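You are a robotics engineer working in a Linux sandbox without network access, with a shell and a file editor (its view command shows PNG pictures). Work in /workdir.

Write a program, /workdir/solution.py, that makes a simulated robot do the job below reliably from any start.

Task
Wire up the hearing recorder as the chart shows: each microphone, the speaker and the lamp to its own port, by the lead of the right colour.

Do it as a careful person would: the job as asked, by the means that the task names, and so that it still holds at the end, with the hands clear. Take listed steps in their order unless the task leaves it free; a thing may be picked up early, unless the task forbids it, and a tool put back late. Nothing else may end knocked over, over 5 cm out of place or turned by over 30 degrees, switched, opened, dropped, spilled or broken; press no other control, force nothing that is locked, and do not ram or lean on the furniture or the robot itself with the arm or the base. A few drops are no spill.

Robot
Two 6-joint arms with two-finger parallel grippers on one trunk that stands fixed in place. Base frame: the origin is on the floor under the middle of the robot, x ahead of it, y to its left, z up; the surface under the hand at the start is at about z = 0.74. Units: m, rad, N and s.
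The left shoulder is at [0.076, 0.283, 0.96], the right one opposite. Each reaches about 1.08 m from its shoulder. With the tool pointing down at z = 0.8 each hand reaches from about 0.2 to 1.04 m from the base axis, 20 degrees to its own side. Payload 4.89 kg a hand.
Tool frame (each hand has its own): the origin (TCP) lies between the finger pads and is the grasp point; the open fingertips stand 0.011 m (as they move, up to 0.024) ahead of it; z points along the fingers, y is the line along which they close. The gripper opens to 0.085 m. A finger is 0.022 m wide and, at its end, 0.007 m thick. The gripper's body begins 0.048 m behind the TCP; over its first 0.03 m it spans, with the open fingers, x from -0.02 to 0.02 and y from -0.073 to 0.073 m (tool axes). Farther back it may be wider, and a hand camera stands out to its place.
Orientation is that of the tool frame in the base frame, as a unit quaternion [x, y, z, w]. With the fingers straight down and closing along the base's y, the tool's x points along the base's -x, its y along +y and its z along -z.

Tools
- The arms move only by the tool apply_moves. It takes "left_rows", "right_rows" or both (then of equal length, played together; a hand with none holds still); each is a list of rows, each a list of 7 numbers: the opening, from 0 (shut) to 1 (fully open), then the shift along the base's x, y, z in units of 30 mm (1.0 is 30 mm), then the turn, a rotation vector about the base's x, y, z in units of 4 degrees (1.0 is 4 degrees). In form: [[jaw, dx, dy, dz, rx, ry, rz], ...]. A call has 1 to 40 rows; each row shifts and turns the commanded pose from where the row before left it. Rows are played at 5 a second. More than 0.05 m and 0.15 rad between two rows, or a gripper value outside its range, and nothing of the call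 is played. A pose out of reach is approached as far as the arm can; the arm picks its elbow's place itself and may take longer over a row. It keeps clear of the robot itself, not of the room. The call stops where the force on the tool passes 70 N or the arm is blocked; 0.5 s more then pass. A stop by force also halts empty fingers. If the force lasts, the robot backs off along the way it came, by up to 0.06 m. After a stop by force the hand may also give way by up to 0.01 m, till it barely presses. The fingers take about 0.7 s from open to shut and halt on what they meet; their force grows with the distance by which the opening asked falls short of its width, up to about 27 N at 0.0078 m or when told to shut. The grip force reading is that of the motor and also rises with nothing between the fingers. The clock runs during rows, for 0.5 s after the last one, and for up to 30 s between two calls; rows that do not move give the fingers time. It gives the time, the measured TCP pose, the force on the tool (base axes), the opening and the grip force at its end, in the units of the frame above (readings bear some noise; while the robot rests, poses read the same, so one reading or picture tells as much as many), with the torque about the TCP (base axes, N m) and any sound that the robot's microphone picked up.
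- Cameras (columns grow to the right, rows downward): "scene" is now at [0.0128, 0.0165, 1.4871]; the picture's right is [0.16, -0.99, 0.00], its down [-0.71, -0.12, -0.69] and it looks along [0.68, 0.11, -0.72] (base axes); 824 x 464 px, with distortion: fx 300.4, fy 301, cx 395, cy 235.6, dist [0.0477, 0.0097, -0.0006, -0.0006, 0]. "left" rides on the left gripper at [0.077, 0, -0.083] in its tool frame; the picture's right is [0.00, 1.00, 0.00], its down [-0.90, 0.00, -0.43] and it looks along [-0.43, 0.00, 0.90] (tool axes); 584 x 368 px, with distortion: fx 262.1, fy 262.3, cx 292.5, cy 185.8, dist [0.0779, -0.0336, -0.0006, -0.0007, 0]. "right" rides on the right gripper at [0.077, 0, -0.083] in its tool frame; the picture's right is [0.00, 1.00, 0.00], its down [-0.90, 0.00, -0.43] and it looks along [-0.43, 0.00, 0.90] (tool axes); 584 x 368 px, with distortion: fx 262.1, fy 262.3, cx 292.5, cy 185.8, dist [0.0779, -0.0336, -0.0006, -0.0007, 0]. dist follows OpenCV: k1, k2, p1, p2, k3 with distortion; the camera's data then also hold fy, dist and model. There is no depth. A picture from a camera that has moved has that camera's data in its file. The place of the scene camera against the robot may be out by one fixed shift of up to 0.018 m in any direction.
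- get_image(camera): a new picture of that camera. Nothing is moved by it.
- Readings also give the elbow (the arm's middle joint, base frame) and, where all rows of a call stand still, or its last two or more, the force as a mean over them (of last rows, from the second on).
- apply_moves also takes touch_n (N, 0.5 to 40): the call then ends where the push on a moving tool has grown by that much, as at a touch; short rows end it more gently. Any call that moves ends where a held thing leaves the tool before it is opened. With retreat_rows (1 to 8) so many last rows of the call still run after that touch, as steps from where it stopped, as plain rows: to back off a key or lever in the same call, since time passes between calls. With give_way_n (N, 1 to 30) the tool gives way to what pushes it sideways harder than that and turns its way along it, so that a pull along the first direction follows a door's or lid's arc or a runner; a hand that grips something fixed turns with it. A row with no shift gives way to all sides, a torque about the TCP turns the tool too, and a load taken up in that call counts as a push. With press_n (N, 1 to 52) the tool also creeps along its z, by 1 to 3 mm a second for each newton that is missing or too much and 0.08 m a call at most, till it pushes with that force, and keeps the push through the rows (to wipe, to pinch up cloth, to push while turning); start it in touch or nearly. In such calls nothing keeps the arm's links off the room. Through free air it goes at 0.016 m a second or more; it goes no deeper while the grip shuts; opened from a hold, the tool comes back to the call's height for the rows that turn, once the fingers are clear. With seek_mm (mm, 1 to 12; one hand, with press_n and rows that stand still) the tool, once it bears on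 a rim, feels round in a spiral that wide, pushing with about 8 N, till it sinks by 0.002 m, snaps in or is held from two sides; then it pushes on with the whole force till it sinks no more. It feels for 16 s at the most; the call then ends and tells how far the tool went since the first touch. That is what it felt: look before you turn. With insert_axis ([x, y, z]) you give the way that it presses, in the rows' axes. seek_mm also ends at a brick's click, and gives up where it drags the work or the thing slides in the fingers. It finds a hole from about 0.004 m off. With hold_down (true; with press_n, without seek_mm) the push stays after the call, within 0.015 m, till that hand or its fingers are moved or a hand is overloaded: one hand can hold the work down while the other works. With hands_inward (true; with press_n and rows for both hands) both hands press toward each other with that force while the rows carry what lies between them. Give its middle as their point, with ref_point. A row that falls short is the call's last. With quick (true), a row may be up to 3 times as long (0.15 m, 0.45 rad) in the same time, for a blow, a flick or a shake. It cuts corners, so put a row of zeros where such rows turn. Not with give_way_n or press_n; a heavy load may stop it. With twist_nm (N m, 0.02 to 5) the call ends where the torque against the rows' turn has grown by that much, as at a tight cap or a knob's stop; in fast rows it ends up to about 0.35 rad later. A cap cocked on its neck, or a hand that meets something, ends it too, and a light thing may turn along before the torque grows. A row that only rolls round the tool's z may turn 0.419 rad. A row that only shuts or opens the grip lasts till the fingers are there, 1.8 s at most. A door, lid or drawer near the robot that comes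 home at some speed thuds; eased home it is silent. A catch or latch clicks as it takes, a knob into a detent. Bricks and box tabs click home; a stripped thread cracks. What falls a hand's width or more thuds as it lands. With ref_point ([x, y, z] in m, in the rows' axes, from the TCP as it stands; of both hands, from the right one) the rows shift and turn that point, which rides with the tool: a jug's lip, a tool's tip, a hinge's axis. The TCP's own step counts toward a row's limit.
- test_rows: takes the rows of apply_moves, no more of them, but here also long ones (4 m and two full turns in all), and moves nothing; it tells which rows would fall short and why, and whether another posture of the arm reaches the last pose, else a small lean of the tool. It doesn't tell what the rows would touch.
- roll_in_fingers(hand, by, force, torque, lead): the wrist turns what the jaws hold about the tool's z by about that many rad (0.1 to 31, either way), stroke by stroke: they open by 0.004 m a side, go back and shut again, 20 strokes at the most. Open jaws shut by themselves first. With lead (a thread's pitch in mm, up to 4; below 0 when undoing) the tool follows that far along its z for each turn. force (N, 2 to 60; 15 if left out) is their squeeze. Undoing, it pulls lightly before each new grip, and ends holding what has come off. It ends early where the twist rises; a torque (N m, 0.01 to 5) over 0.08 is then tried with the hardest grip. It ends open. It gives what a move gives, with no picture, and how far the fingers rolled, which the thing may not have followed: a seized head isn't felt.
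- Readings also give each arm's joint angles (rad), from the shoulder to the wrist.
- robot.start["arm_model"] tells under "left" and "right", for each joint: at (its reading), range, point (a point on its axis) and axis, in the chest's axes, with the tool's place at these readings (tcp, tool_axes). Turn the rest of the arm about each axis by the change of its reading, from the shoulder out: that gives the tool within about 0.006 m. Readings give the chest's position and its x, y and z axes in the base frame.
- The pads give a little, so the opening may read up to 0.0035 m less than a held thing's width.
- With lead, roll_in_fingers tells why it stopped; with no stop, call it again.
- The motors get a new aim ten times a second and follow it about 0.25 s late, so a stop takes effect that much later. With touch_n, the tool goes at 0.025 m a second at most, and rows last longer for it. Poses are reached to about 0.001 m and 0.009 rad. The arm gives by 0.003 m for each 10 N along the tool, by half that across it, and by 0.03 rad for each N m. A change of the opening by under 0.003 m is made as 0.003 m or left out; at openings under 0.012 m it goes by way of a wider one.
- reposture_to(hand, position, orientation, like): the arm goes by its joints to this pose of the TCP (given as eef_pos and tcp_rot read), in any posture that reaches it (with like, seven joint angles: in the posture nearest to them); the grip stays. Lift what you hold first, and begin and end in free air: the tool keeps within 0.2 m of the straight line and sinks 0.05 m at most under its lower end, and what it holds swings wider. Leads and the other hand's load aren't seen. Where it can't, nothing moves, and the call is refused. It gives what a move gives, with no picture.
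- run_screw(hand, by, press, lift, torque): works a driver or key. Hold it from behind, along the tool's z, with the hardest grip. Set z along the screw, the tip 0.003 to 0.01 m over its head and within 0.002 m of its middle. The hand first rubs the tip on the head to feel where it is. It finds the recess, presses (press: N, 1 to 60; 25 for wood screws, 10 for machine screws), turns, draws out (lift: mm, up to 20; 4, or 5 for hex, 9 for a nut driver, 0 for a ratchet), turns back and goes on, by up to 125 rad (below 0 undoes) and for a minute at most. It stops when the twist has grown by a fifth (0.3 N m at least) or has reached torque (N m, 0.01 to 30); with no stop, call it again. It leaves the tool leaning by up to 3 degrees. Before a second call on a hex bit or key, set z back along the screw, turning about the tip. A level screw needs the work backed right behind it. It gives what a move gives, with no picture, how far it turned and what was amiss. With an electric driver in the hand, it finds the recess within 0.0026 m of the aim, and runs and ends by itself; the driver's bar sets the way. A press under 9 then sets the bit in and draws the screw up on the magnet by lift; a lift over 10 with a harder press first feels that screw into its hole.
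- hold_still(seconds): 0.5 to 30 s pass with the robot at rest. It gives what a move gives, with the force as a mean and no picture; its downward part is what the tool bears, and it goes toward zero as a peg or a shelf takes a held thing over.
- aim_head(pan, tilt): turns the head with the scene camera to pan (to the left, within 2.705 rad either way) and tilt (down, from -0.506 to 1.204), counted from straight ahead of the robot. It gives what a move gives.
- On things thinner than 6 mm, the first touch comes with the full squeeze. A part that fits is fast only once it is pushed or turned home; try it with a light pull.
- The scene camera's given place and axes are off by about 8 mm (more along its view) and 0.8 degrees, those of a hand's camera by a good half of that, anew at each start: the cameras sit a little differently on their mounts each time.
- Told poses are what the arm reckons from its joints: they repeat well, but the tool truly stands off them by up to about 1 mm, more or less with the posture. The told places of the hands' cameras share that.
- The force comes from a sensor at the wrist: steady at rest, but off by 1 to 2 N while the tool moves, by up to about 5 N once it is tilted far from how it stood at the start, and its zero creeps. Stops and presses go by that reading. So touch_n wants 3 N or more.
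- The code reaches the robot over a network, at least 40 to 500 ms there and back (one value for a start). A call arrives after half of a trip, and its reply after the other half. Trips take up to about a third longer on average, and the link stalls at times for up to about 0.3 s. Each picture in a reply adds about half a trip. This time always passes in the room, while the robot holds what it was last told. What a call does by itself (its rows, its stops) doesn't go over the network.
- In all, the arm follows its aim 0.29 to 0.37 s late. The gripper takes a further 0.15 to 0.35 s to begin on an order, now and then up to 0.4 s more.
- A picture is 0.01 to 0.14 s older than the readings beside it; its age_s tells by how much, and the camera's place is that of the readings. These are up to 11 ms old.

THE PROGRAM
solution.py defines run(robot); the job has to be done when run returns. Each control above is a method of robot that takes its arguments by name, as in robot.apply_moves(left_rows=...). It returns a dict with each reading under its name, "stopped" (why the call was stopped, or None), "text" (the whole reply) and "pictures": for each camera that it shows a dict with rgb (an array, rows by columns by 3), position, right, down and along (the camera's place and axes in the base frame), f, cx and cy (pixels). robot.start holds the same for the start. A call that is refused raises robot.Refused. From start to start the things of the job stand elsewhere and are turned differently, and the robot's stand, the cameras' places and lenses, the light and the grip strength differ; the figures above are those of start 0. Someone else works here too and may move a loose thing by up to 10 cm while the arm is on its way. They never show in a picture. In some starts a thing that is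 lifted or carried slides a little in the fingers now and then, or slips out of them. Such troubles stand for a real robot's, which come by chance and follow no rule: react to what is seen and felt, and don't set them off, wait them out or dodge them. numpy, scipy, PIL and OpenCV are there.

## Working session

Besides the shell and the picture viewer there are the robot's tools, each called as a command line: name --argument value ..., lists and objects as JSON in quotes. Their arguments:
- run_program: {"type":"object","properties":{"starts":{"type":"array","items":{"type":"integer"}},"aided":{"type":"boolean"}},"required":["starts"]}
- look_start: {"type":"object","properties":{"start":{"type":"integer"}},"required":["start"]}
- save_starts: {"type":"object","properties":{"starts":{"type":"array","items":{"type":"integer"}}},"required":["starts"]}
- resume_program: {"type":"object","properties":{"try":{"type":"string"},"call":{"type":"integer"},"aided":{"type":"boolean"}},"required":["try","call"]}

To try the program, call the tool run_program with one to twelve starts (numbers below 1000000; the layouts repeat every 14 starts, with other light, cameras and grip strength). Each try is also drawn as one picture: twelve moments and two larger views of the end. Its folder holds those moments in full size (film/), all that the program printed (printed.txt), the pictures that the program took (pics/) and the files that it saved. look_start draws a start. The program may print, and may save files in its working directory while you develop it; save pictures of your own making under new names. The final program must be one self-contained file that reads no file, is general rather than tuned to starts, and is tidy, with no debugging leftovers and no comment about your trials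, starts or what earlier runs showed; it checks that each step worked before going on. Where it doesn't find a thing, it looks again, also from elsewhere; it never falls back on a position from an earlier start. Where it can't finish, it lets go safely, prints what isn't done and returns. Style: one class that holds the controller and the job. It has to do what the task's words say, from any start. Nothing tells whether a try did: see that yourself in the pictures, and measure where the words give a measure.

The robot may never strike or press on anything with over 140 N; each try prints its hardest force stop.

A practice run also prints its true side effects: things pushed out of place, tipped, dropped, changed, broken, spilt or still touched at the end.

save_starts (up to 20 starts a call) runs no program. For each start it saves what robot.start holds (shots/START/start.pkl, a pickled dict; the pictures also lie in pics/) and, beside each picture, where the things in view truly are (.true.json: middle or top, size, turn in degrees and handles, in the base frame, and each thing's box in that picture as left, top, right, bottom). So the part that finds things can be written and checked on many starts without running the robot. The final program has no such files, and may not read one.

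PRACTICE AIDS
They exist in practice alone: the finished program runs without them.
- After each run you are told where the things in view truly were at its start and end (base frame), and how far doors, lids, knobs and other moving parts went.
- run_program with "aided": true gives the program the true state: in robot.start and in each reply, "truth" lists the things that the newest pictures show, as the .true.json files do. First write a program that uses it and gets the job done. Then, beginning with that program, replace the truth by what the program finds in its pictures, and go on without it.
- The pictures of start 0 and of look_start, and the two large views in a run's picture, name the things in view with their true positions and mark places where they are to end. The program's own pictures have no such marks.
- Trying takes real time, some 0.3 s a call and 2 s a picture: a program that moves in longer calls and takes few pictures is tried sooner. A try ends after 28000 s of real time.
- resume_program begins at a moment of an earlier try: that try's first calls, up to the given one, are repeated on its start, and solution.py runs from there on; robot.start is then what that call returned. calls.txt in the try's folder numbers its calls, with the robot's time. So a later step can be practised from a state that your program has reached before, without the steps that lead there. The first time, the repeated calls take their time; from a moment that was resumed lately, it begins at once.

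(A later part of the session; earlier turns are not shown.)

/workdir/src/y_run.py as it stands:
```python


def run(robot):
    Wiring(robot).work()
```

```bash
cd /workdir && ls && ls src && wc -l src/* && cat build.sh && cat src/m_ctl.py
```

```text
ba0.py
build.sh
cal.pkl
cond.py
ctl.py
dev.py
exp1.py
exp2.py
exp3.py
mont.py
o1.txt
o2.txt
pics
rect.py
runs
shots
solution.py
src
start0
t_cal.py
t_cal2.py
t_chart.py
t_col.py
t_dbg.py
t_f.py
t_hue.py
t_hue2.py
t_mat.py
t_o.py
t_plug.py
t_ring.py
t_sock.py
t_v.py
v
a_view.py
b_path.py
c_sock.py
d_plug.py
e_chart.py
f_plan.py
m_ctl.py
y_run.py
z_dev.py
  153 src/a_view.py
   21 src/b_path.py
  108 src/c_sock.py
  109 src/d_plug.py
  106 src/e_chart.py
   37 src/f_plan.py
  411 src/m_ctl.py
    4 src/y_run.py
   51 src/z_dev.py
 1000 total
#!/bin/bash
cd /workdir
if [ "$1" = final ]; then cat src/[a-m]*.py src/y_run.py > solution.py; else cat src/[a-m]*.py src/z_dev.py > solution.py; fi
python -c "import ast;ast.parse(open('solution.py').read())" && wc -l solution.py


class Wiring:
    """Drives the two arms and does the job."""

    def __init__(self, robot):
        self.robot = robot
        self.reply = robot.start
        self.aim = {hand: self.pose(hand) for hand in HANDS}
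        self.jaw = dict.fromkeys(HANDS, 1.0)
        self.mount = {hand: np.zeros(6) for hand in HANDS}
        self.sounds = []
        self.busy = None  # the hand that is over the mat
        self.edge = self.yaw = self.width = None  # the middle of the mat's far edge, its heading and its width
        self.level = {}  # for each hand, the height of a lying plug's axis
        self.sockets = []
        self.sightings = {colour: [] for colour in COLOURS}
        self.ends = []  # the sockets that the chart names, two for each lead

    # Controller

    def pose(self, hand):
        return np.array(self.reply[f"{hand}_eef_pos"]), Rotation.from_quat(self.reply[f"{hand}_tcp_rot"])

    def force(self, hand):
        return np.array(self.reply[f"{hand}_wrist_force"])

    def heard(self, sound):
        return any(sound in line for line in self.sounds)

    def play(self, hand, poses, rest=0, **options):
        """Takes the hand through the poses, one a row, then rests for some rows. False if it was stopped."""
        poses = list(poses)
        poses += [poses[-1] if poses else self.aim[hand]] * rest
        for first in range(0, len(poses), MAX_ROWS):
            path = [self.aim[hand]] + poses[first:first + MAX_ROWS]
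            self.reply = self.robot.apply_moves(**{f"{hand}_rows": to_rows(path, self.jaw[hand])}, **options)
            self.sounds += [line for line in self.reply["text"].splitlines() if line.startswith("heard")]
            place, turn = self.pose(hand)
            if self.reply["stopped"]:
                self.aim[hand] = nearest_on_path(path, place) if "row's line" in self.reply["stopped"] else (place, turn)
                return False
            self.aim[hand] = path[-1]
        return True

    def move(self, hand, *stops, step=0.035, rest=0, **options):
        """Goes through the poses `stops` on straight lines. False if it was stopped or fell short."""
        poses = [pose for a, b in zip((self.aim[hand],) + stops, stops) for pose in between(a, b, step)]
        if not self.play(hand, poses, rest, **options):
            return False
        place, turn = self.pose(hand)
        if np.linalg.norm(place - stops[-1][0]) > 0.006 or (turn * stops[-1][1].inv()).magnitude() > 0.05:
            self.aim[hand] = place, turn
            return False
        return True

    def set_jaw(self, hand, width):
        self.jaw[hand] = width / JAW_SPAN
        self.play(hand, [], rest=3)
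        return self.reply[f"{hand}_grip_width"]

    def look(self, camera):
        picture = self.robot.get_image(camera=camera)["pictures"][camera]
        if camera == "scene":
            return make_view(picture)
        return make_view(picture, self.mount[camera], self.pose(camera))

    # Getting about

    def over_mat(self, ahead, left, up, lean, swing=0):
        """A pose from the middle of the mat's far edge; `lean` and `swing` are in degrees."""
        return self.edge + (ahead, left, up) @ frame(self.yaw), tool_turn(self.yaw + np.radians(swing), np.radians(lean))

    def across(self, place):
        return (place - self.edge) @ heading(self.yaw + np.pi / 2)

    def hand_for(self, across):
        return "left" if across + self.edge[1] / 2 > 0 else "right"

    def travel(self, hand, pose):
        """Takes an empty hand to a pose in free air, with the other hand out of its way."""
        if self.busy not in (None, hand):
            self.park(self.busy)
        self.busy = hand
        place, turn = self.aim[hand]
        clear = min(pose[0][2], SURFACE_Z + 0.12)
        lifted = [(place + (clear - place[2]) * UP, turn)] if place[2] < clear - 0.015 else []
        arrived = self.move(hand, *lifted, pose, rest=2)
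        if self.reply["stopped"]:
            raise RuntimeError(f"the {hand} arm was stopped on its way: {self.reply['stopped']}")
        return arrived

    def park(self, hand):
        self.busy = None
        self.travel(hand, self.over_mat(-0.3, SIDE[hand] * 0.38, 0.24, 0))
        self.busy = None

    def look_from(self, hand, pose):
        self.travel(hand, pose)
        return self.look(hand)

    # Surveying

    def find_workplace(self):
        """Finds the mat with the head camera, then its far edge with both hand cameras."""
        found = find_mat(make_view(self.robot.start["pictures"]["scene"]))
        for pan, tilt in ((0, 0.8), (0.3, 0.7), (-0.3, 0.7), (0, 1.0), (0, 0.55)):
            if found:
                break
            for hand in HANDS:
                self.move(hand, (np.array([0.45, SIDE[hand] * 0.55, 1.0]), tool_turn(0, 0)))
            self.reply = self.robot.aim_head(pan=pan, tilt=tilt)
            found = find_mat(self.look("scene"))
        if not found:
            raise RuntimeError("the mat with the leads was not found")
        self.edge, self.yaw, self.width = found
        for hand in HANDS:
            self.park(hand)
        for back, up in ((0.15, 0.2), (0.2, 0.24), (0.1, 0.24)):
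            ends = [find_mat_edge(self.look_from(hand, self.over_mat(-back, SIDE[hand] * 0.2, up, 12)),
                                  self.over_mat(0, SIDE[hand] * 0.2, 0, 0)[0], self.yaw) for hand in HANDS]
            if all(end is not None for end in ends) and abs((ends[0] - ends[1]) @ heading(self.yaw)) < 0.04:
                self.edge, self.yaw = np.mean(ends, 0), np.arctan2(*(ends[0] - ends[1])[1::-1]) - np.pi / 2
                return
        raise RuntimeError("the mat's far edge was not found")

    def see_fingertips(self, hand):
        for back, across in ((0.23, 0.2), (0.21, 0.16), (0.25, 0.24), (0.23, 0.1)):
            view = self.look_from(hand, self.over_mat(-back, SIDE[hand] * across, 0.13, 0))
            tips = find_fingertips(view)
            if len(tips) == 2:
                return view, tips
        raise RuntimeError(f"the {hand} camera doesn't show its fingertips")

    def survey(self, hand, shift):
        """Looks along this hand's half of the row: sets its camera right and notes sockets, labels and plugs."""
        self.jaw[hand] = 1.0
        tip_view, tips = self.see_fingertips(hand)
        stations = zip(np.linspace(self.width / 2, -0.02, 7) + shift, itertools.cycle(((35, 0), (25, -12), (35, 0), (25, 12))))
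        views = [self.look_from(hand, self.over_mat(-0.052, SIDE[hand] * across, 0.095, lean, SIDE[hand] * swing))
                 for across, (lean, swing) in stations]
        tracks = track_sockets(views, self.edge, self.yaw)
        if len(tracks) < 4:
            return
        self.mount[hand] = fit_mount(views, tracks, tip_view, tips)
        views = [remount(view, self.mount[hand]) for view in views]
        for kind, track in tracks:
            place, miss = triangulate([(views[number], pixel) for number, pixel in track])
            if miss < 2:
                self.note_socket(hand, place, kind, [view for view in views if abs(view.position[1] - place[1]) < 0.1])
        self.note_plugs(hand, views)

    def note_socket(self, hand, place, kind, views):
        socket = next((known for known in self.sockets if np.linalg.norm(known.place - place) < 0.01), None)
        if socket is None:
            socket = SimpleNamespace(place=place, seen={}, labels=[], pin=SOCKET_KINDS[kind][2], plug=None, done=False)
            self.sockets.append(socket)
        socket.seen[hand] = place
        socket.labels += [word for word in (read_label(view, place, self.yaw) for view in views) if word is not None]

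    def note_plugs(self, hand, views):
        """Notes the plugs in the survey's pictures, and measures the height at which they lie."""
        seen = {colour: [] for colour in COLOURS}
        for view in views:
            rgb = balanced(view, self.edge, self.yaw)
            area = grid(self.over_mat(-0.085, self.across(view.position), 0.015, 0)[0], *frame(self.yaw)[:2], 0.11, 0.24, 0.001)
            for colour in COLOURS:
                seen[colour] += find_plugs(view, rgb, colour, area)
        fixes = [triangulate([(plug.view, project(plug.view, plug.place)) for plug in group])
                 for colour in HUES for group in cluster(seen[colour], 0.025) if len(group) > 1]
        heights = [place[2] for place, miss in fixes if miss < 4]
        if len(heights) > 2:
            self.level[hand] = np.median(heights)
        for colour in COLOURS:
            self.sightings[colour] += seen[colour]

    def square_up(self):
        """Takes the heading and the line of the devices' faces from the row of sockets."""
        places = np.array([socket.place for socket in self.sockets])
        slope = theilslopes(places[:, 0], places[:, 1])[0]
        self.yaw = -np.arctan(slope)
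        self.edge = self.edge + np.median((places - self.edge) @ heading(self.yaw)) * heading(self.yaw)

    def read_wiring(self):
        """Reads the chart and pairs its words with the labels over the sockets. False if that isn't sure."""
        across = 0.0
        for ahead, up, aside in ((0, 0.26, 0), (0, 0.26, 0), (0.01, 0.28, 0.03), (0.01, 0.25, -0.03), (-0.02, 0.28, 0.06)):
            hand = self.hand_for(across + aside)
            view = self.look_from(hand, self.over_mat(ahead, across + aside, up, 55))
            corners = find_sheet(view, self.edge, self.yaw)
            if corners is None:
                across += 0.15 if across <= 0 else -0.3
                continue
            across = float(np.clip(self.across(corners.mean(0)), -0.3, 0.3))
            rows = read_chart(flatten_sheet(view, corners))
            if 2 * len(rows) != len(self.sockets):
                continue
            colours = name_colours([hue for _, _, hue in rows])
            picks, lead = match_words(np.array([[max((word @ label for label in socket.labels), default=0)
                                                 for socket in self.sockets] for row in rows for word in row[:2]]))
            if colours and lead > 0.04:
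                self.ends = [self.sockets[pick] for pick in picks]
                for number, socket in enumerate(self.ends):
                    socket.colour, socket.mate = colours[number // 2], self.ends[number ^ 1]
                return True
        return False

    def get_bearings(self):
        self.find_workplace()
        for shift in (0, 0.035, -0.02):
            for hand in HANDS:
                self.survey(hand, shift)
            if len(self.level) == len(HANDS):
                self.square_up()
                if self.read_wiring():
                    break
        else:
            raise RuntimeError("the chart could not be matched with the sockets")
        for socket in self.ends[::2]:
            self.share_out(socket, [group[0] for group in cluster(self.sightings[socket.colour], 0.025)])

    # Finding a plug

    def share_out(self, socket, plugs):
        """Gives the lead's open sockets their plugs, left to left and right to right. False if `socket` gets none."""
        waiting = sorted((end for end in (socket, socket.mate) if not end.done), key=lambda end: self.across(end.place))
        if len(plugs) >= len(waiting):
            for end, plug in zip(waiting, sorted(plugs[:len(waiting)], key=lambda plug: self.across(plug.place))):
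                end.plug = plug
            return True
        if plugs and socket.plug and socket.mate.plug:
            owner = min(waiting, key=lambda end: np.linalg.norm(end.plug.place - plugs[0].place))
            owner.plug = plugs[0]
            return owner is socket
        return False

    def plugs_in(self, hand, view, colour, middle, depth, width):
        """The plugs of a colour that lie about `middle`, short of the devices."""
        area = grid(np.array([*middle[:2], self.level[hand]]), *frame(self.yaw)[1::-1], width, depth, 0.001)
        area = area[(area[:, 0] - self.edge) @ heading(self.yaw) < -0.012]
        return find_plugs(view, balanced(view, self.edge, self.yaw), colour, area) if len(area) > 20 else []

    def locate(self, socket):
        """Looks for the socket's plug where it was last seen, then all over the mat. Gives the hand for it, or None."""
        last = socket.plug.place if socket.plug else socket.place - 0.06 * heading(self.yaw)
        ahead, across = (last - self.edge) @ heading(self.yaw), self.across(last)
        sweep = itertools.product((-0.07, -0.2), np.linspace(-0.5, 0.5, 9) * self.width)
        spots = [(ahead, across)] + sorted(sweep, key=lambda spot: np.hypot(spot[0] - ahead, spot[1] - across))
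        for ahead, across in spots:
            hand = self.hand_for((across + self.across(socket.place)) / 2)
            self.jaw[hand] = PICK_OPENING / JAW_SPAN
            view = self.look_from(hand, self.over_mat(min(ahead, -0.05) - 0.035, across, 0.135, 12))
            middle = self.over_mat(ahead, across, 0, 0)[0]
            if self.share_out(socket, self.plugs_in(hand, view, socket.colour, middle, 0.24, 0.34)):
                return hand
        return None

    # Picking up and laying down

    def grasp_pose(self, plug, above=0.0):
        return plug.place - GRIP_BACK * heading(plug.yaw) + (GRIP_RISE + above) * UP, tool_turn(plug.yaw, LEAN)

    def close_in(self, socket):
        """Brings a hand over the socket's plug and makes sure that it still lies there. Gives the hand, or None."""
        for _ in range(3):
            hand = self.locate(socket)
            if hand is None or abs(wrap(socket.plug.yaw - self.yaw)) > np.radians(110):
                return None
            before = socket.plug
            view = self.look_from(hand, self.grasp_pose(before, 0.05))
            for plug in self.plugs_in(hand, view, socket.colour, before.place, 0.06, 0.06)[:1]:
                if np.linalg.norm(plug.place - before.place) < 0.008 and abs(wrap(plug.yaw - before.yaw)) < 0.3:
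                    plug.place = (plug.place + before.place) / 2
                    socket.plug = plug
                    return hand
        return None

    def grasp(self, hand, plug):
        """Pinches a plug by its body. Gives the body's middle in the tool frame, or None."""
        if not self.move(hand, self.grasp_pose(plug, 0.022), step=0.02):
            return None
        if not self.move(hand, self.grasp_pose(plug), step=0.005, touch_n=5):
            place, turn = self.pose(hand)
            if place[2] > plug.place[2] + GRIP_RISE + 0.004:
                return None
            self.move(hand, (place + 0.001 * UP, turn), rest=1)
        width = self.set_jaw(hand, 0)
        if abs(width - PLUG_WIDTH) > 0.0015:
            self.let_go(hand)
            return None
        place, turn = self.pose(hand)
        return turn.inv().apply(plug.place - place) * (1, 0, 1)

    def holds(self, hand):
        return abs(self.reply[f"{hand}_grip_width"] - PLUG_WIDTH) < 0.0015

    def let_go(self, hand):
        """Opens the fingers a little and draws them up and back."""
        self.set_jaw(hand, 0.022)
        place, turn = self.aim[hand]
        back = turn.apply([1, 0, 0]) * (1, 1, 0)
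        self.move(hand, (place + 0.003 * back + 0.02 * UP, turn), (place + 0.02 * back + 0.05 * UP, turn), step=0.015)

    def lay_down(self, hand, plug):
        """Takes the held plug back to where it lay, pointing at the devices."""
        spot = SimpleNamespace(place=plug.place, yaw=self.yaw + np.clip(wrap(plug.yaw - self.yaw), -0.5, 0.5))
        place, turn = self.aim[hand]
        over = self.grasp_pose(spot, 0.045)
        if self.holds(hand) and self.move(hand, (np.array([*place[:2], over[0][2]]), turn), over, step=0.02):
            self.move(hand, self.grasp_pose(spot, 0.002), step=0.005, touch_n=5)
        self.let_go(hand)

    # Plugging in

    def gap(self, hand, home):
        """How far the held plug's body stands short of its place against the face."""
        return (home - self.pose(hand)[0]) @ heading(self.yaw)

    def push(self, hand, home, gap, tilt=(0, 0), step=0.002):
        """Aims the held plug at `gap` short of home, tilted about the socket's mouth; the arm's spring pushes it."""
        ahead, left, _ = frame(self.yaw)
        swing = Rotation.from_rotvec(np.radians(tilt[0] * left + tilt[1] * UP))
        mouth = 0.025 * ahead - GRIP_RISE * UP
        pose = home - gap * ahead + mouth - swing.apply(mouth), swing * tool_turn(self.yaw, LEAN)
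        return self.play(hand, between(self.aim[hand], pose, step), rest=2)

    def press_home(self, hand, home):
        """Pushes a plug whose pin has entered till it snaps in; one that sticks is rocked a little."""
        for tilt in ROCKING:
            for lead in (0.005, 0.008, 0.011):
                before = self.gap(hand, home)
                if not self.push(hand, home, before - lead, tilt) or not self.holds(hand):
                    return False
                while not self.heard("snap") and -0.007 < self.gap(hand, home) < before - 0.001:
                    before = self.gap(hand, home)
                    self.push(hand, home, before - lead, tilt)
                if self.heard("snap"):
                    self.push(hand, home, self.gap(hand, home) - 0.005, tilt)
                    self.push(hand, home, self.gap(hand, home) - 0.001, tilt)
                    return True
                if self.gap(hand, home) > 0.004:
                    break
            if self.gap(hand, home) < -0.003:
                return False
        return False

    def find_mouth(self, hand, socket):
        """The socket's place, set right sideways by a look over the held plug."""
        place = socket.seen.get(hand, socket.place)
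        view = self.look(hand)
        for _, pixel, _ in find_rings(view, place, self.yaw, 0.01, 0.01)[:1]:
            seen = on_plane(view.position, rays(view, pixel)[0], place, heading(self.yaw))
            return place + ((seen - place) @ heading(self.yaw + np.pi / 2)) * heading(self.yaw + np.pi / 2)
        return place

    def insert(self, hand, socket, grip):
        """Carries the held plug to its socket and plugs it in. False if it didn't snap home."""
        ahead, left, _ = frame(self.yaw)
        turn = tool_turn(self.yaw, LEAN)
        to_hand = -PLUG_LENGTH / 2 * ahead - turn.apply(grip)
        home = socket.seen.get(hand, socket.place) + to_hand
        lifted = self.aim[hand][0] + 0.045 * UP
        stops = (lifted, self.aim[hand][1]), (np.array([*(home - 0.036 * ahead)[:2], lifted[2]]), turn), (home - 0.026 * ahead, turn)
        if not self.move(hand, *stops, step=0.02, rest=2) or not self.holds(hand):
            return False
        home = self.find_mouth(hand, socket) + to_hand
        self.sounds.clear()
        for aside, up in FEELING:
            aim = home + aside * left + up * UP
            self.push(hand, aim, socket.pin + 0.005, step=0.004)
            if not self.push(hand, aim, socket.pin - 0.007) or not self.holds(hand):
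                break
            if self.gap(hand, aim) < socket.pin - 0.0045 and self.press_home(hand, aim):
                return True
            self.push(hand, aim, socket.pin + 0.005, step=0.004)
        self.push(hand, home, 0.026, step=0.004)
        return False

    def connect(self, socket):
        hand = self.close_in(socket)
        grip = self.grasp(hand, socket.plug) if hand else None
        if grip is None:
            return
        socket.done = self.insert(hand, socket, grip)
        if socket.done:
            self.let_go(hand)
        else:
            self.lay_down(hand, socket.plug)

    # The job

    def plug_all(self):
        starts = [self.across(end.plug.place if end.plug else end.place) for end in self.ends]
        goals = [self.across(end.place) for end in self.ends]
        for number in best_order(starts, goals, [n for n, end in enumerate(self.ends) if end.done]):
            for _ in range(2):
                if not self.ends[number].done:
                    self.connect(self.ends[number])

    def work(self):
        try:
            self.get_bearings()
            for _ in range(2):
                self.plug_all()
        except (RuntimeError, self.robot.Refused) as trouble:
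            print(f"Stopped early: {trouble}")
        if self.busy:
            self.park(self.busy)
        for socket in self.ends:
            if not socket.done:
                print(f"Not done: the {socket.colour} lead is not in its socket at {np.round(socket.place, 3)}.")
```

```bash
cd /workdir && cat src/a_view.py src/b_path.py src/c_sock.py
```

```text
"""Wires up the hearing recorder as its chart shows.

The hand cameras find the sockets, and the words over them are matched with the words on the chart.
Each plug is then pinched off the mat, measured in the fingers and pushed straight into its socket.
"""
import functools
import itertools
from types import SimpleNamespace

import cv2
import numpy as np
from scipy import ndimage
from scipy.optimize import least_squares, linear_sum_assignment
from scipy.spatial.transform import Rotation
from scipy.stats import theilslopes

HANDS = ("left", "right")
SIDE = {"left": 1, "right": -1}
UP = np.array([0.0, 0.0, 1.0])
SURFACE_Z = 0.74
MAX_ROWS = 40
JAW_SPAN = 0.085
FINGER_THICK = 0.007
FINGER_END = 0.0097  # an open finger's rounded end, from the TCP: toward the camera, and as far ahead
MOUNT_PLAY = np.array([0.004, 0.004, 0.006, 0.01, 0.01, 0.01])
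SOCKET_KINDS = ((0.0019, 0.0031, 0.014), (0.0029, 0.0041, 0.010))  # radius of hole and ring, length of the pin
HUES = {"red": 0, "orange": 24, "yellow": 48, "green": 135, "blue": 218}
COLOURS = (*HUES, "white")
PLUG_PARTS = ((0, 0.024, 0.0063), (-0.018, 0.013, 0.0036), (-0.030, 0.012, 0.002))
PLUG_LENGTH, PLUG_WIDTH = 0.023, 0.013
LEAN = np.radians(20)
GRIP_BACK, GRIP_RISE = 0.0085, 0.0207
PICK_OPENING = 0.025
FEELING = ((0, 0), (0, 0.002), (0, -0.002), (0.002, 0.001), (-0.002, -0.001), (0.002, -0.001), (-0.002, 0.001),
           (0, 0.004), (0, -0.004))
ROCKING = ((0, 0), (3, 0), (-3, 0), (0, 3), (0, -3), (6, 0), (-6, 0))


def heading(yaw):
    return np.array([np.cos(yaw), np.sin(yaw), 0.0])


def frame(yaw):
    """Ahead, left and up, as rows."""
    return np.array([heading(yaw), heading(yaw + np.pi / 2), UP])


def wrap(angle):
    return (angle + np.pi) % (2 * np.pi) - np.pi


def tool_turn(yaw, lean):
    """Fingers down, then leaning by `lean` toward the heading `yaw`, with the camera behind them."""
    return Rotation.from_euler("ZY", [yaw, np.pi - lean])


def make_view(picture, mount=np.zeros(6), tool=None):
    """A picture with its camera model.

    `mount` corrects the told camera pose by a shift and a turn in the camera's own axes;
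    `tool` is the pose of the hand that took the picture.
    """
    axes = np.array([picture[key] for key in ("right", "down", "along")], float)
    return SimpleNamespace(
        picture=picture, tool=tool, rgb=np.asarray(picture["rgb"], np.uint8),
        position=np.array(picture["position"], float) + mount[:3] @ axes,
        axes=Rotation.from_rotvec(mount[3:]).as_matrix().T @ axes,
        focal=np.array([picture["f"], picture.get("fy", picture["f"])]),
        centre=np.array([picture["cx"], picture["cy"]]),
        dist=np.array(picture.get("dist", np.zeros(5)), float))


def remount(view, mount):
    return make_view(view.picture, mount, view.tool)


def project(view, points):
    local = (np.asarray(points) - view.position) @ view.axes.T
    flat = np.clip(local[..., :2] / np.maximum(local[..., 2:], 1e-3), -3, 3)
    x, y = flat[..., 0], flat[..., 1]
    k1, k2, p1, p2, k3 = view.dist
    r2 = np.minimum(x * x + y * y, 2.5)
    gain = 1 + r2 * (k1 + r2 * (k2 + r2 * k3))
    bent = [x * gain + 2 * p1 * x * y + p2 * (r2 + 2 * x * x), y * gain + p1 * (r2 + 2 * y * y) + 2 * p2 * x * y]
    return np.stack(bent, -1) * view.focal + view.centre


def rays(view, pixels):
    flat = (np.asarray(pixels, float).reshape(-1, 1, 2) - view.centre) / view.focal
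    flat = cv2.undistortPoints(flat, np.eye(3), view.dist).reshape(-1, 2)
    ways = np.c_[flat, np.ones(len(flat))] @ view.axes
    return ways / np.linalg.norm(ways, axis=1, keepdims=True)


def on_plane(origin, ways, point, normal):
    return origin + ways * ((point - origin) @ normal / (ways @ normal))[..., None]


def warp(view, image, points):
    """The picture-sized `image`, sampled at a grid of points in the room; zero outside the picture."""
    pixels = project(view, points).astype(np.float32)
    return cv2.remap(image, pixels[..., 0], pixels[..., 1], cv2.INTER_LINEAR)


def grid(middle, right, down, width, height, step):
    """Points of a plane, `step` apart, as the rows and columns of a picture of it."""
    across, along = (step * np.arange(-round(size / step / 2), round(size / step / 2) + 1) for size in (width, height))
    return middle + along[:, None, None] * down + across[None, :, None] * right


def tint(rgb):
    """Red and blue against green, as logarithms: a colour without its brightness."""
    level = np.log(np.asarray(rgb, np.float32) + 8)
    return level[..., [0, 2]] - level[..., 1:2]


def is_pale(rgb, floor):
    """Where a picture has the mat's pale grey-green and is brighter than `floor`."""
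    return (rgb[..., 1] > floor) & (np.abs(tint(rgb) - (0, -0.18)).max(-1) < 0.17)


def find_mat(view):
    """The pale mat under the leads in a scene picture: the middle of its far edge, its heading and its width."""
    step = 0.004
    points = grid(np.array([0.8, 0, SURFACE_Z]), heading(np.pi / 2), heading(0), 2.0, 1.2, step)
    rgb = cv2.GaussianBlur(warp(view, view.rgb, points), (0, 0), 0.8)
    found = []
    for floor in (90, 120, 150):
        pale = cv2.morphologyEx(is_pale(rgb, floor).astype(np.uint8), cv2.MORPH_OPEN, np.ones((3, 3)))
        pale = cv2.morphologyEx(pale, cv2.MORPH_CLOSE, np.ones((3, 7)))
        parts, count = ndimage.label(cv2.morphologyEx(pale, cv2.MORPH_OPEN, np.ones((25, 15))))
        for label in range(1, count + 1):
            part = points[parts == label]
            bounds = {a: [np.percentile(part @ heading(b), [1, 99]) for b in (a, a + np.pi / 2)]
                      for a in np.radians(np.arange(-40, 40, 0.5))}
            yaw = min(bounds, key=lambda a: np.prod(np.diff(bounds[a])))
            (near, far), (right, left) = bounds[yaw]
            filled = len(part) * step ** 2 / ((far - near) * (left - right))
            if 0.15 < far - near < 0.35 and left - right > 0.6 and filled > 0.7:
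                middle = far * heading(yaw) + (left + right) / 2 * heading(yaw + np.pi / 2) + SURFACE_Z * UP
                found.append((filled * (left - right), middle, yaw, left - right))
    return max(found, key=lambda f: f[0])[1:] if found else None


def find_mat_edge(view, guess, yaw):
    """The point of the mat's far edge that lies ahead of or behind `guess`, from a hand picture."""
    points = grid(guess - 0.04 * heading(yaw), heading(yaw + np.pi / 2), heading(yaw), 0.3, 0.26, 0.002)
    share = is_pale(warp(view, view.rgb, points), 70).mean(1)
    drop = np.array([share[row - 25:row].mean() - share[row:row + 6].mean() for row in range(25, len(share) - 6)])
    good = np.flatnonzero(drop > 0.4)
    if not len(good):
        return None
    return points[25 + good[0] + drop[good[0]:good[0] + 8].argmax()].mean(0)


# Paths

def between(start, end, step):
    """Poses from `start` (left out) to `end`, easing in and out, at most about `step` apart."""
    shift, swing = end[0] - start[0], (end[1] * start[1].inv()).as_rotvec()
    count = int(np.ceil(1.3 * max(np.linalg.norm(shift) / step, np.linalg.norm(swing) / 0.13, 0.1)))
    even = np.arange(1, count + 1) / count
    shares = even - 0.3 * np.sin(2 * np.pi * even) / (2 * np.pi)
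    return [(start[0] + share * shift, Rotation.from_rotvec(share * swing) * start[1]) for share in shares]


def to_rows(path, jaw):
    return [[float(jaw), *map(float, (b[0] - a[0]) / 0.03), *map(float, (b[1] * a[1].inv()).as_rotvec(degrees=True) / 4)]
            for a, b in zip(path, path[1:])]


def nearest_on_path(path, place):
    fine = [pose for a, b in zip(path, path[1:]) for pose in between(a, b, 0.0002)]
    return min(fine, key=lambda pose: np.linalg.norm(pose[0] - place))


# Sockets and the hand cameras' mounts

def best_spots(score, least, reach):
    """The peaks of a score map, best first: (score, row, column), to a fraction of a cell."""
    def offset(three):
        return 0.5 * (three[0] - three[2]) / min(three[0] - 2 * three[1] + three[2], -1e-9)

    peaks = (score > least) & (score == cv2.dilate(score, np.ones((reach, reach))))
    spots = [(score[r, c], r + offset(score[r - 1:r + 2, c]), c + offset(score[r, c - 1:c + 2]))
             for r, c in np.argwhere(peaks[1:-1, 1:-1]) + 1]
    return sorted(spots, reverse=True)


def match(image, model, window):
    score = cv2.matchTemplate(image, model, cv2.TM_CCOEFF_NORMED, mask=window.astype(np.float32))
    return np.nan_to_num(score, posinf=0, neginf=0)


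def find_rings(view, middle, yaw, width, height, least=0.72):
    """Sockets (a hole in a light ring) on the upright plane through `middle`, best first: (score, pixel, kind)."""
    step, half = 0.0003, 22
    right = heading(yaw - np.pi / 2)
    points = grid(middle, right, -UP, width + 2 * half * step, height + 2 * half * step, step)
    face = warp(view, np.sqrt(view.rgb.mean(-1, dtype=np.float32) + 4), points)
    radius = np.hypot(*np.mgrid[-half:half + 1, -half:half + 1]) * step
    kinds = [0] * len(SOCKET_KINDS)
    for (kind, (hole, rim, _)), depth in itertools.product(enumerate(SOCKET_KINDS), (0.2, 1.0, 3.0)):
        model = cv2.GaussianBlur(np.where(radius < hole, -depth, radius < rim).astype(np.float32), (0, 0), 1.6)
        kinds[kind] = np.maximum(kinds[kind], match(face, model, radius < rim + 0.0025))
    score, kind = np.max(kinds, 0), np.argmax(kinds, 0)
    score[cv2.erode(face, np.ones((25, 25)))[half:-half, half:-half] < 1.9] = 0
    return [(value, project(view, points[half, half] + step * (column * right - row * UP)), kind[round(row), round(column)])
            for value, row, column in best_spots(score, least, 15)]


def find_fingertips(view):
    """The open fingers' tips against the mat: (point in the room, pixel) for each one that is seen."""
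    step, half = 0.0002, 30
    place, turn = view.tool
    toward, across = turn.apply([1, 0, 0]), turn.apply([0, 1, 0])
    x, y = np.mgrid[-half:half + 1, -half:half + 1] * step
    found = []
    for side in (1, -1):
        tip = place + turn.apply([FINGER_END, side * (JAW_SPAN + FINGER_THICK) / 2, FINGER_END])
        points = grid(tip, side * across, toward, 0.04, 0.05, step)
        shade = np.clip(warp(view, view.rgb.max(-1).astype(np.float32), points), 50, 110)
        finger = (x < 0) & (y > -FINGER_THICK / 2) & (y < FINGER_THICK / 2 - 0.75 * x)
        model = cv2.GaussianBlur(1 - finger.astype(np.float32), (0, 0), 1.5)
        for _, row, column in best_spots(match(shade, model, np.abs(x) < 0.004), 0.8, 15)[:1]:
            found.append((tip, project(view, points[half, half] + step * (column * side * across + row * toward))))
    return found


def triangulate(sightings):
    """The point nearest to the rays of (view, pixel) pairs, and its worst miss in pixels."""
    across = [np.eye(3) - np.outer(way, way) for way in (rays(view, pixel)[0] for view, pixel in sightings)]
    pull = sum(m @ view.position for m, (view, _) in zip(across, sightings))
    point = np.linalg.lstsq(sum(across), pull, rcond=None)[0]
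    return point, max(np.linalg.norm(project(view, point) - pixel) for view, pixel in sightings)


def track_sockets(views, edge, yaw):
    """The row of sockets over the mat's far edge: for each, its kind and its (view number, pixel) sightings."""
    ahead, left = heading(yaw), heading(yaw + np.pi / 2)
    seen = [(number, *ring) for number, view in enumerate(views) for ring in
            find_rings(view, edge + ((view.position - edge) @ left) * left + 0.03 * UP, yaw, 0.32, 0.05)]
    if len(seen) < 4:
        return []
    number, score, pixels, kind = (np.array(column) for column in zip(*seen))
    origin = np.array([views[n].position for n in number])
    way = np.array([rays(views[n], pixel)[0] for n, pixel in zip(number, pixels)])

    def row_at(depth):
        """Where the rays meet the upright plane `depth` behind the edge, and the height at which most agree."""
        hits = origin + way * (((edge - origin) @ ahead + depth) / (way @ ahead))[:, None]
        close = (np.linalg.norm(hits[:, None] - hits, axis=-1) < 0.003) & (number[:, None] != number)
        votes = (np.abs(hits[:, None, 2] - hits[:, 2]) < 0.002) @ (close.sum(1) * (score - 0.7))
        return votes.max(), hits, hits[votes.argmax(), 2]

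    _, hits, level = max((row_at(depth) for depth in np.arange(-0.04, 0.025, 0.001)), key=lambda row: row[0])
    members = np.flatnonzero(np.abs(hits[:, 2] - level) < 0.0055)
    members = members[np.argsort(-hits[members] @ left)]
    tracks = []
    for group in np.split(members, 1 + np.flatnonzero(np.abs(np.diff(hits[members] @ left)) > 0.012)):
        for count in range(min(len(group), 6), 1, -1):
            fits = [(triangulate([(views[number[i]], pixels[i]) for i in some])[1], some)
                    for some in itertools.combinations(group, count) if len(set(number[list(some)])) == count]
            if fits and min(fits)[0] < 4:
                best = list(min(fits)[1])
                tracks.append((np.bincount(kind[best], score[best]).argmax(), list(zip(number[best], pixels[best]))))
                break
    return tracks


def fit_mount(views, tracks, tip_view, tips):
    """The camera's true seat on the hand, from sockets seen in several views and from the fingertips."""
    def misses(mount):
        moved = [remount(view, mount) for view in views]
        errors = [mount / MOUNT_PLAY]
        for _, track in tracks:
            point, _ = triangulate([(moved[n], pixel) for n, pixel in track])
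            errors += [(project(moved[n], point) - pixel) / 0.4 for n, pixel in track]
        errors += [(project(remount(tip_view, mount), tip) - pixel) / 0.2 for tip, pixel in tips]
        return np.concatenate(errors)

    return least_squares(misses, np.zeros(6), x_scale=MOUNT_PLAY, loss="soft_l1", f_scale=2.0).x
```

```bash
cd /workdir && cat src/d_plug.py src/f_plan.py src/z_dev.py src/y_run.py cond.py dev.py
```

```text
# Plugs

def ramp(value, low, high):
    return np.clip((value - low) / (high - low), 0, 1).astype(np.float32)


def hue_of(rgb):
    return cv2.cvtColor(np.float32(rgb).reshape(-1, 1, 3), cv2.COLOR_RGB2HSV)[..., 0].reshape(rgb.shape[:-1])


def hue_gap(hue, colour):
    return np.abs((hue - HUES[colour] + 180) % 360 - 180)


def vividness(rgb):
    return np.ptp(rgb, axis=-1) / (rgb.max(-1) + 10)


def balanced(view, edge, yaw):
    """The picture, smoothed, with its colours scaled so that the mat is grey."""
    points = grid(edge - 0.11 * heading(yaw), heading(yaw + np.pi / 2), heading(yaw), 0.7, 0.18, 0.003)
    mat = warp(view, view.rgb, points).reshape(-1, 3)
    mat = mat[is_pale(mat, 60) & (mat.max(1) < 250)].astype(np.float32)
    gains = np.median(mat / mat[:, 1:2], 0) if len(mat) > 100 else 1
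    return cv2.GaussianBlur(view.rgb.astype(np.float32), (0, 0), 0.8) / gains


def colour_share(rgb, colour):
    """How far, from 0 to 1, each pixel may belong to a lead of this colour, in light or in shade."""
    vivid = vividness(rgb)
    if colour != "white":
        return ramp(hue_gap(hue_of(rgb), colour), 35, 25) * ramp(vivid, 0.2, 0.5)
    blue = np.where(vivid < 0.25, tint(rgb)[..., 1], 0)
    around = (cv2.medianBlur(np.uint8(np.clip(128 + 400 * blue, 0, 255)), 91) - 128.0) / 400
    return ramp(blue - around, 0.015, 0.06) * ramp(vivid, 0.25, 0.18) * ramp(rgb[..., 2], 30, 60)


def lit_hue(rgb):
    """The hue of the brightest coloured pixels, or None if few are coloured."""
    vivid = vividness(rgb) > 0.35
    if vivid.mean() < 0.04:
        return None
    rgb = rgb[vivid]
    lit = rgb[rgb.max(1) >= np.percentile(rgb.max(1), 60)]
    shaded, clipped = ramp(lit.mean(0).max(), 140, 70), np.mean(lit[:, 0] > 250)
    return float(hue_of(lit.mean(0)) + 8 * shaded - 9 * clipped)  # shade reddens a warm colour, overexposure yellows it


def colour_name(rgb):
    hue = lit_hue(rgb)
    return "white" if hue is None else min(HUES, key=lambda colour: hue_gap(hue, colour))


def plug_outline(view, middle, yaw, step, half):
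    """A plug as the camera would see it, drawn on the level plane through the middle of its body."""
    canvas = np.zeros((2 * half + 1, 2 * half + 1), np.uint8)
    signs = np.array(list(itertools.product((-1, 1), repeat=3)))
    for along, length, radius in PLUG_PARTS:
        sizes = np.array([length / 2, radius, radius]) - 0.2 * radius * (1 - np.eye(3))
        corners = middle + ((signs[:, None] * sizes).reshape(-1, 3) + (along, 0, 0)) @ frame(yaw)
        cells = (on_plane(view.position, corners - view.position, middle, UP) - middle)[:, :2] / step + half
        cv2.fillConvexPoly(canvas, cv2.convexHull(np.round(16 * cells).astype(np.int32)), 1, cv2.LINE_8, 4)
    return cv2.GaussianBlur(canvas.astype(np.float32), (0, 0), 0.8)


def fit_plug(view, share, middle, yaws, step, reach):
    """The plug near `middle` that best explains the colour map `share`, or None."""
    half = round(0.044 / step)
    patch = warp(view, share, grid(middle, heading(0), heading(np.pi / 2), *[2 * (half * step + reach)] * 2, step))
    rim = cv2.getStructuringElement(cv2.MORPH_ELLIPSE, (2 * round(0.005 / step) + 1,) * 2)
    fits = []
    for yaw in yaws:
        model = plug_outline(view, middle, yaw, step, half)
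        score = match(patch, model, cv2.dilate(model, rim) > 0.5)
        for value, row, column in best_spots(score, 0.3, 3)[:1]:
            place = middle + step * np.array([column - len(score) // 2, row - len(score) // 2, 0])
            covered = np.sum(patch[round(row):, round(column):][:len(model), :len(model)] * model) / model.sum()
            fits.append(SimpleNamespace(place=place, yaw=wrap(yaw), score=value * min(1, covered / 0.5), view=view))
    return max(fits, key=lambda fit: fit.score, default=None)


def pin_contrast(view, plug):
    """How much darker than the ground on both its sides the pin shows, from 0 to 1."""
    ahead, left, _ = frame(plug.yaw)
    patch = warp(view, view.rgb.mean(-1, dtype=np.float32), grid(plug.place + 0.02 * ahead, left, ahead, 0.02, 0.012, 0.0005))
    patch = cv2.blur(patch, (3, 4)) + 5
    return float(np.max(1 - patch[:, 10:-10] / np.minimum(patch[:, :-20], patch[:, 20:])))


def find_plugs(view, rgb, colour, points):
    """The plugs of this colour that lie within the level grid `points` (cells of 1 mm), best first."""
    share = colour_share(rgb, colour)
    plan = warp(view, share, points)
    thick = cv2.GaussianBlur(plan, (0, 0), 4) - cv2.GaussianBlur(plan, (0, 0), 10)
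    spots = [points[round(row), round(column)] for _, row, column in best_spots(thick, 0.17, 21)]
    spots = [spot for spot in spots if colour_name(warp(view, rgb, grid(spot, *frame(0)[:2], 0.024, 0.024, 0.001))) == colour]
    plugs = []
    for spot in spots[:12]:
        plug = fit_plug(view, share, spot, np.radians(np.arange(0, 360, 12)), 0.001, 0.02)
        if plug and plug.score > 0.5:
            plug = fit_plug(view, share, plug.place, plug.yaw + np.radians(np.arange(-10, 11, 2)), 0.0005, 0.003)
        if plug and plug.score > 0.5 and np.linalg.norm(points - plug.place, axis=-1).min() < 0.002:
            plug.pin = pin_contrast(view, plug)
            if plug.pin > 0.15: plugs.append(plug)
    plugs.sort(key=lambda plug: -plug.score)
    return [plug for rank, plug in enumerate(plugs)
            if all(np.linalg.norm(plug.place - better.place) > 0.018 for better in plugs[:rank])]


# The order of work

def cluster(sightings, reach):
    """Sightings of plugs, grouped by place, the best-supported group first."""
    groups = []
    for plug in sorted(sightings, key=lambda plug: -plug.score):
        near = [group for group in groups if np.linalg.norm(group[0].place - plug.place) < reach]
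        if near:
            near[0].append(plug)
        else:
            groups.append([plug])
    return sorted(groups, key=lambda group: -sum(plug.score - 0.5 for plug in group))


def best_order(starts, goals, done):
    """The order of plugging that keeps cables off the loose plugs and leaves each lead uncrossed.

    `starts` and `goals` are the ends' places across the mat; ends 2n and 2n + 1 belong to one lead.
    """
    def trouble(end, seated):
        now = [goals[other] if other in seated else starts[other] for other in range(len(goals))]
        cost = sum(4 * max(0, 1 - abs(now[end] - now[other]) / 0.04) ** 2 for other in seated)
        cost += sum((now[end] - now[2 * lead]) * (now[end] - now[2 * lead + 1]) < 0 for lead in {other // 2 for other in seated})
        if end ^ 1 not in seated:
            span = (goals[end] - now[end ^ 1]) * np.sign(goals[end] - goals[end ^ 1])
            cost += 6 * (span < 0) + 5 * abs(goals[end] - now[end])
        return cost

    @functools.cache
    def finish(seated):
        options = [(trouble(end, seated) + finish(seated | {end})[0], (end, *finish(seated | {end})[1]))
                   for end in range(len(goals)) if end not in seated]
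        return min(options, default=(0, ()))

    return finish(frozenset(done))[1]


import pickle, sys, time, traceback
def log(*a):
    with open('log.txt', 'a') as f: print(*a, file=f)
np.set_printoptions(precision=4, suppress=True, linewidth=200)
class Spy:
    def __init__(self, r): self.r = r; self.truth = None
    def __getattr__(self, k): return getattr(self.r, k)
    def get_image(self, **k):
        o = self.r.get_image(**k); self.truth = o.get('truth'); return o
def caller():
    f = sys._getframe(2)
    while f.f_code.co_name in ('move', 'set_jaw', 'look_from', 'travel', '<listcomp>', 'look', 'play'): f = f.f_back
    return f.f_code.co_name
def pl(p): return p and f'({p.place[0]:.4f} {p.place[1]:.4f} {p.place[2]:.4f} yaw {np.degrees(p.yaw):.0f} s {p.score:.2f})'
class Dev(Wiring):
    n = 0; ctx = None
    def __init__(self, robot): super().__init__(Spy(robot)); self.t0 = time.time()
    def look(self, camera, tag=None):
        v = super().look(camera)
        tag = tag or caller()
        p = dict(v.picture); p['rgb'] = cv2.imencode('.png', v.rgb)[1]
        Dev.n += 1
        with open('views.pkl', 'ab') as f:
            pickle.dump(dict(n=Dev.n, tag=tag, cam=camera, pic=p, tool=v.tool, mount=self.mount.get(camera), truth=self.robot.truth, width=self.reply.get(camera + '_grip_width'), ctx=self.ctx, edge=self.edge, yaw=self.yaw, level=self.level.get(camera)), f)
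        log('  look', Dev.n, camera, tag)
        return v
    def play(self, hand, poses, rest=0, **o):
        r = super().play(hand, poses, rest, **o); L = self.reply
        log('   ', L['time'], caller(), hand[0], np.array(L[hand + '_eef_pos']), 'err', np.round(1000 * (self.pose(hand)[0] - self.aim[hand][0]), 1), 'F', L[hand + '_wrist_force'], 'w', L[hand + '_grip_width'], (L['stopped'] or '')[:140], [l[:80] for l in L['text'].splitlines() if not l.startswith(('left', 'right', 'chest', 'head', 'time', 'stopped'))] or '')
        return r
    def get_bearings(self):
        try: super().get_bearings()
        finally:
            log('FRAME', self.edge, self.yaw and np.degrees(self.yaw), self.level, {h: np.round(m * 1000, 1) for h, m in self.mount.items()}, len(self.sockets))
            for s in self.ends: log('END', s.colour, s.seen, s.pin, pl(s.plug))
    def plugs_in(self, hand, view, colour, *a):
        P = super().plugs_in(hand, view, colour, *a)
        log('  PLUGS', colour, [pl(p) for p in P], [(t['centre'], t.get('yaw')) for t in self.robot.truth or [] if t['name'] == colour + ' plug'] or '')
        return P
    def push(self, hand, home, gap, tilt=(0, 0), **k):
        r = super().push(hand, home, gap, tilt, **k); log('      gap asked', round(gap * 1000, 1), 'got', round(self.gap(hand, home) * 1000, 1), tilt); return r
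    def find_mouth(self, hand, socket):
        p = super().find_mouth(hand, socket); log('  MOUTH', np.round(1000 * (p - socket.seen.get(hand, socket.place)), 1)); return p
    def connect(self, socket):
        self.ctx = dict(colour=socket.colour, place=socket.place, done=[(s.colour, s.place) for s in self.ends if s.done])
        log('CONNECT', socket.colour, socket.place); super().connect(socket); log('RESULT', socket.colour, socket.place, socket.done, round(time.time() - self.t0))
def run(robot):
    try: Dev(robot).work()
    except Exception: log(traceback.format_exc()); raise


def run(robot):
    Wiring(robot).work()
import re,sys
# condensed log: one token per push
L=open(sys.argv[1]+'/log.txt').read().split('CONNECT')[1:]
sel=list(map(int,sys.argv[2:])) or range(len(L))
for i in sel:
    b=L[i].splitlines(); print('==',i,b[0]); out=[]
    for k,l in enumerate(b[1:],1):
        if ' push ' in l:
            m=re.search(r'\[(.*?)\] err \[(.*?)\] F \[(.*?)\] w (\S+)(.*)',l); p=list(map(float,m[1].split())); F=list(map(float,m[3].split(',')))
            g=re.search(r'asked (\S+) got (\S+) (.*)',b[k+1])
            if float(g[1])>14.5: out.append(f'|{p[1]*1000:.1f},{p[2]*1000:.1f}'); continue
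            out.append(f"{g[1]}>{g[2]}:{-F[0]:.0f}N"+(g[3].replace(' ','') if g[3]!='(0, 0)' else '')+m[5].strip()[:40])
        elif 'gap asked' in l or l.startswith('  look') or re.search(r' (locate|close_in|park|let_go) [lr] ',l) and l.rstrip()[-1].isdigit(): pass
        else:
            if out: print('   ',' '.join(out)); out=[]
            print(re.sub(r' +',' ',l)[:210])
import pickle,glob,cv2,numpy as np
from mont import mont
np.set_printoptions(precision=4,suppress=True,linewidth=200)
def load(run):
    out=[]
    with open(run+'/views.pkl','rb') as f:
        while True:
            try: d=pickle.load(f)
            except EOFError: break
            d['pic']['rgb']=cv2.imdecode(d['pic']['rgb'],-1); out.append(d)
    return out
def up(rgb,g=1): return (255*(rgb[::-1,::-1]/255.)**g).astype(np.uint8)
```

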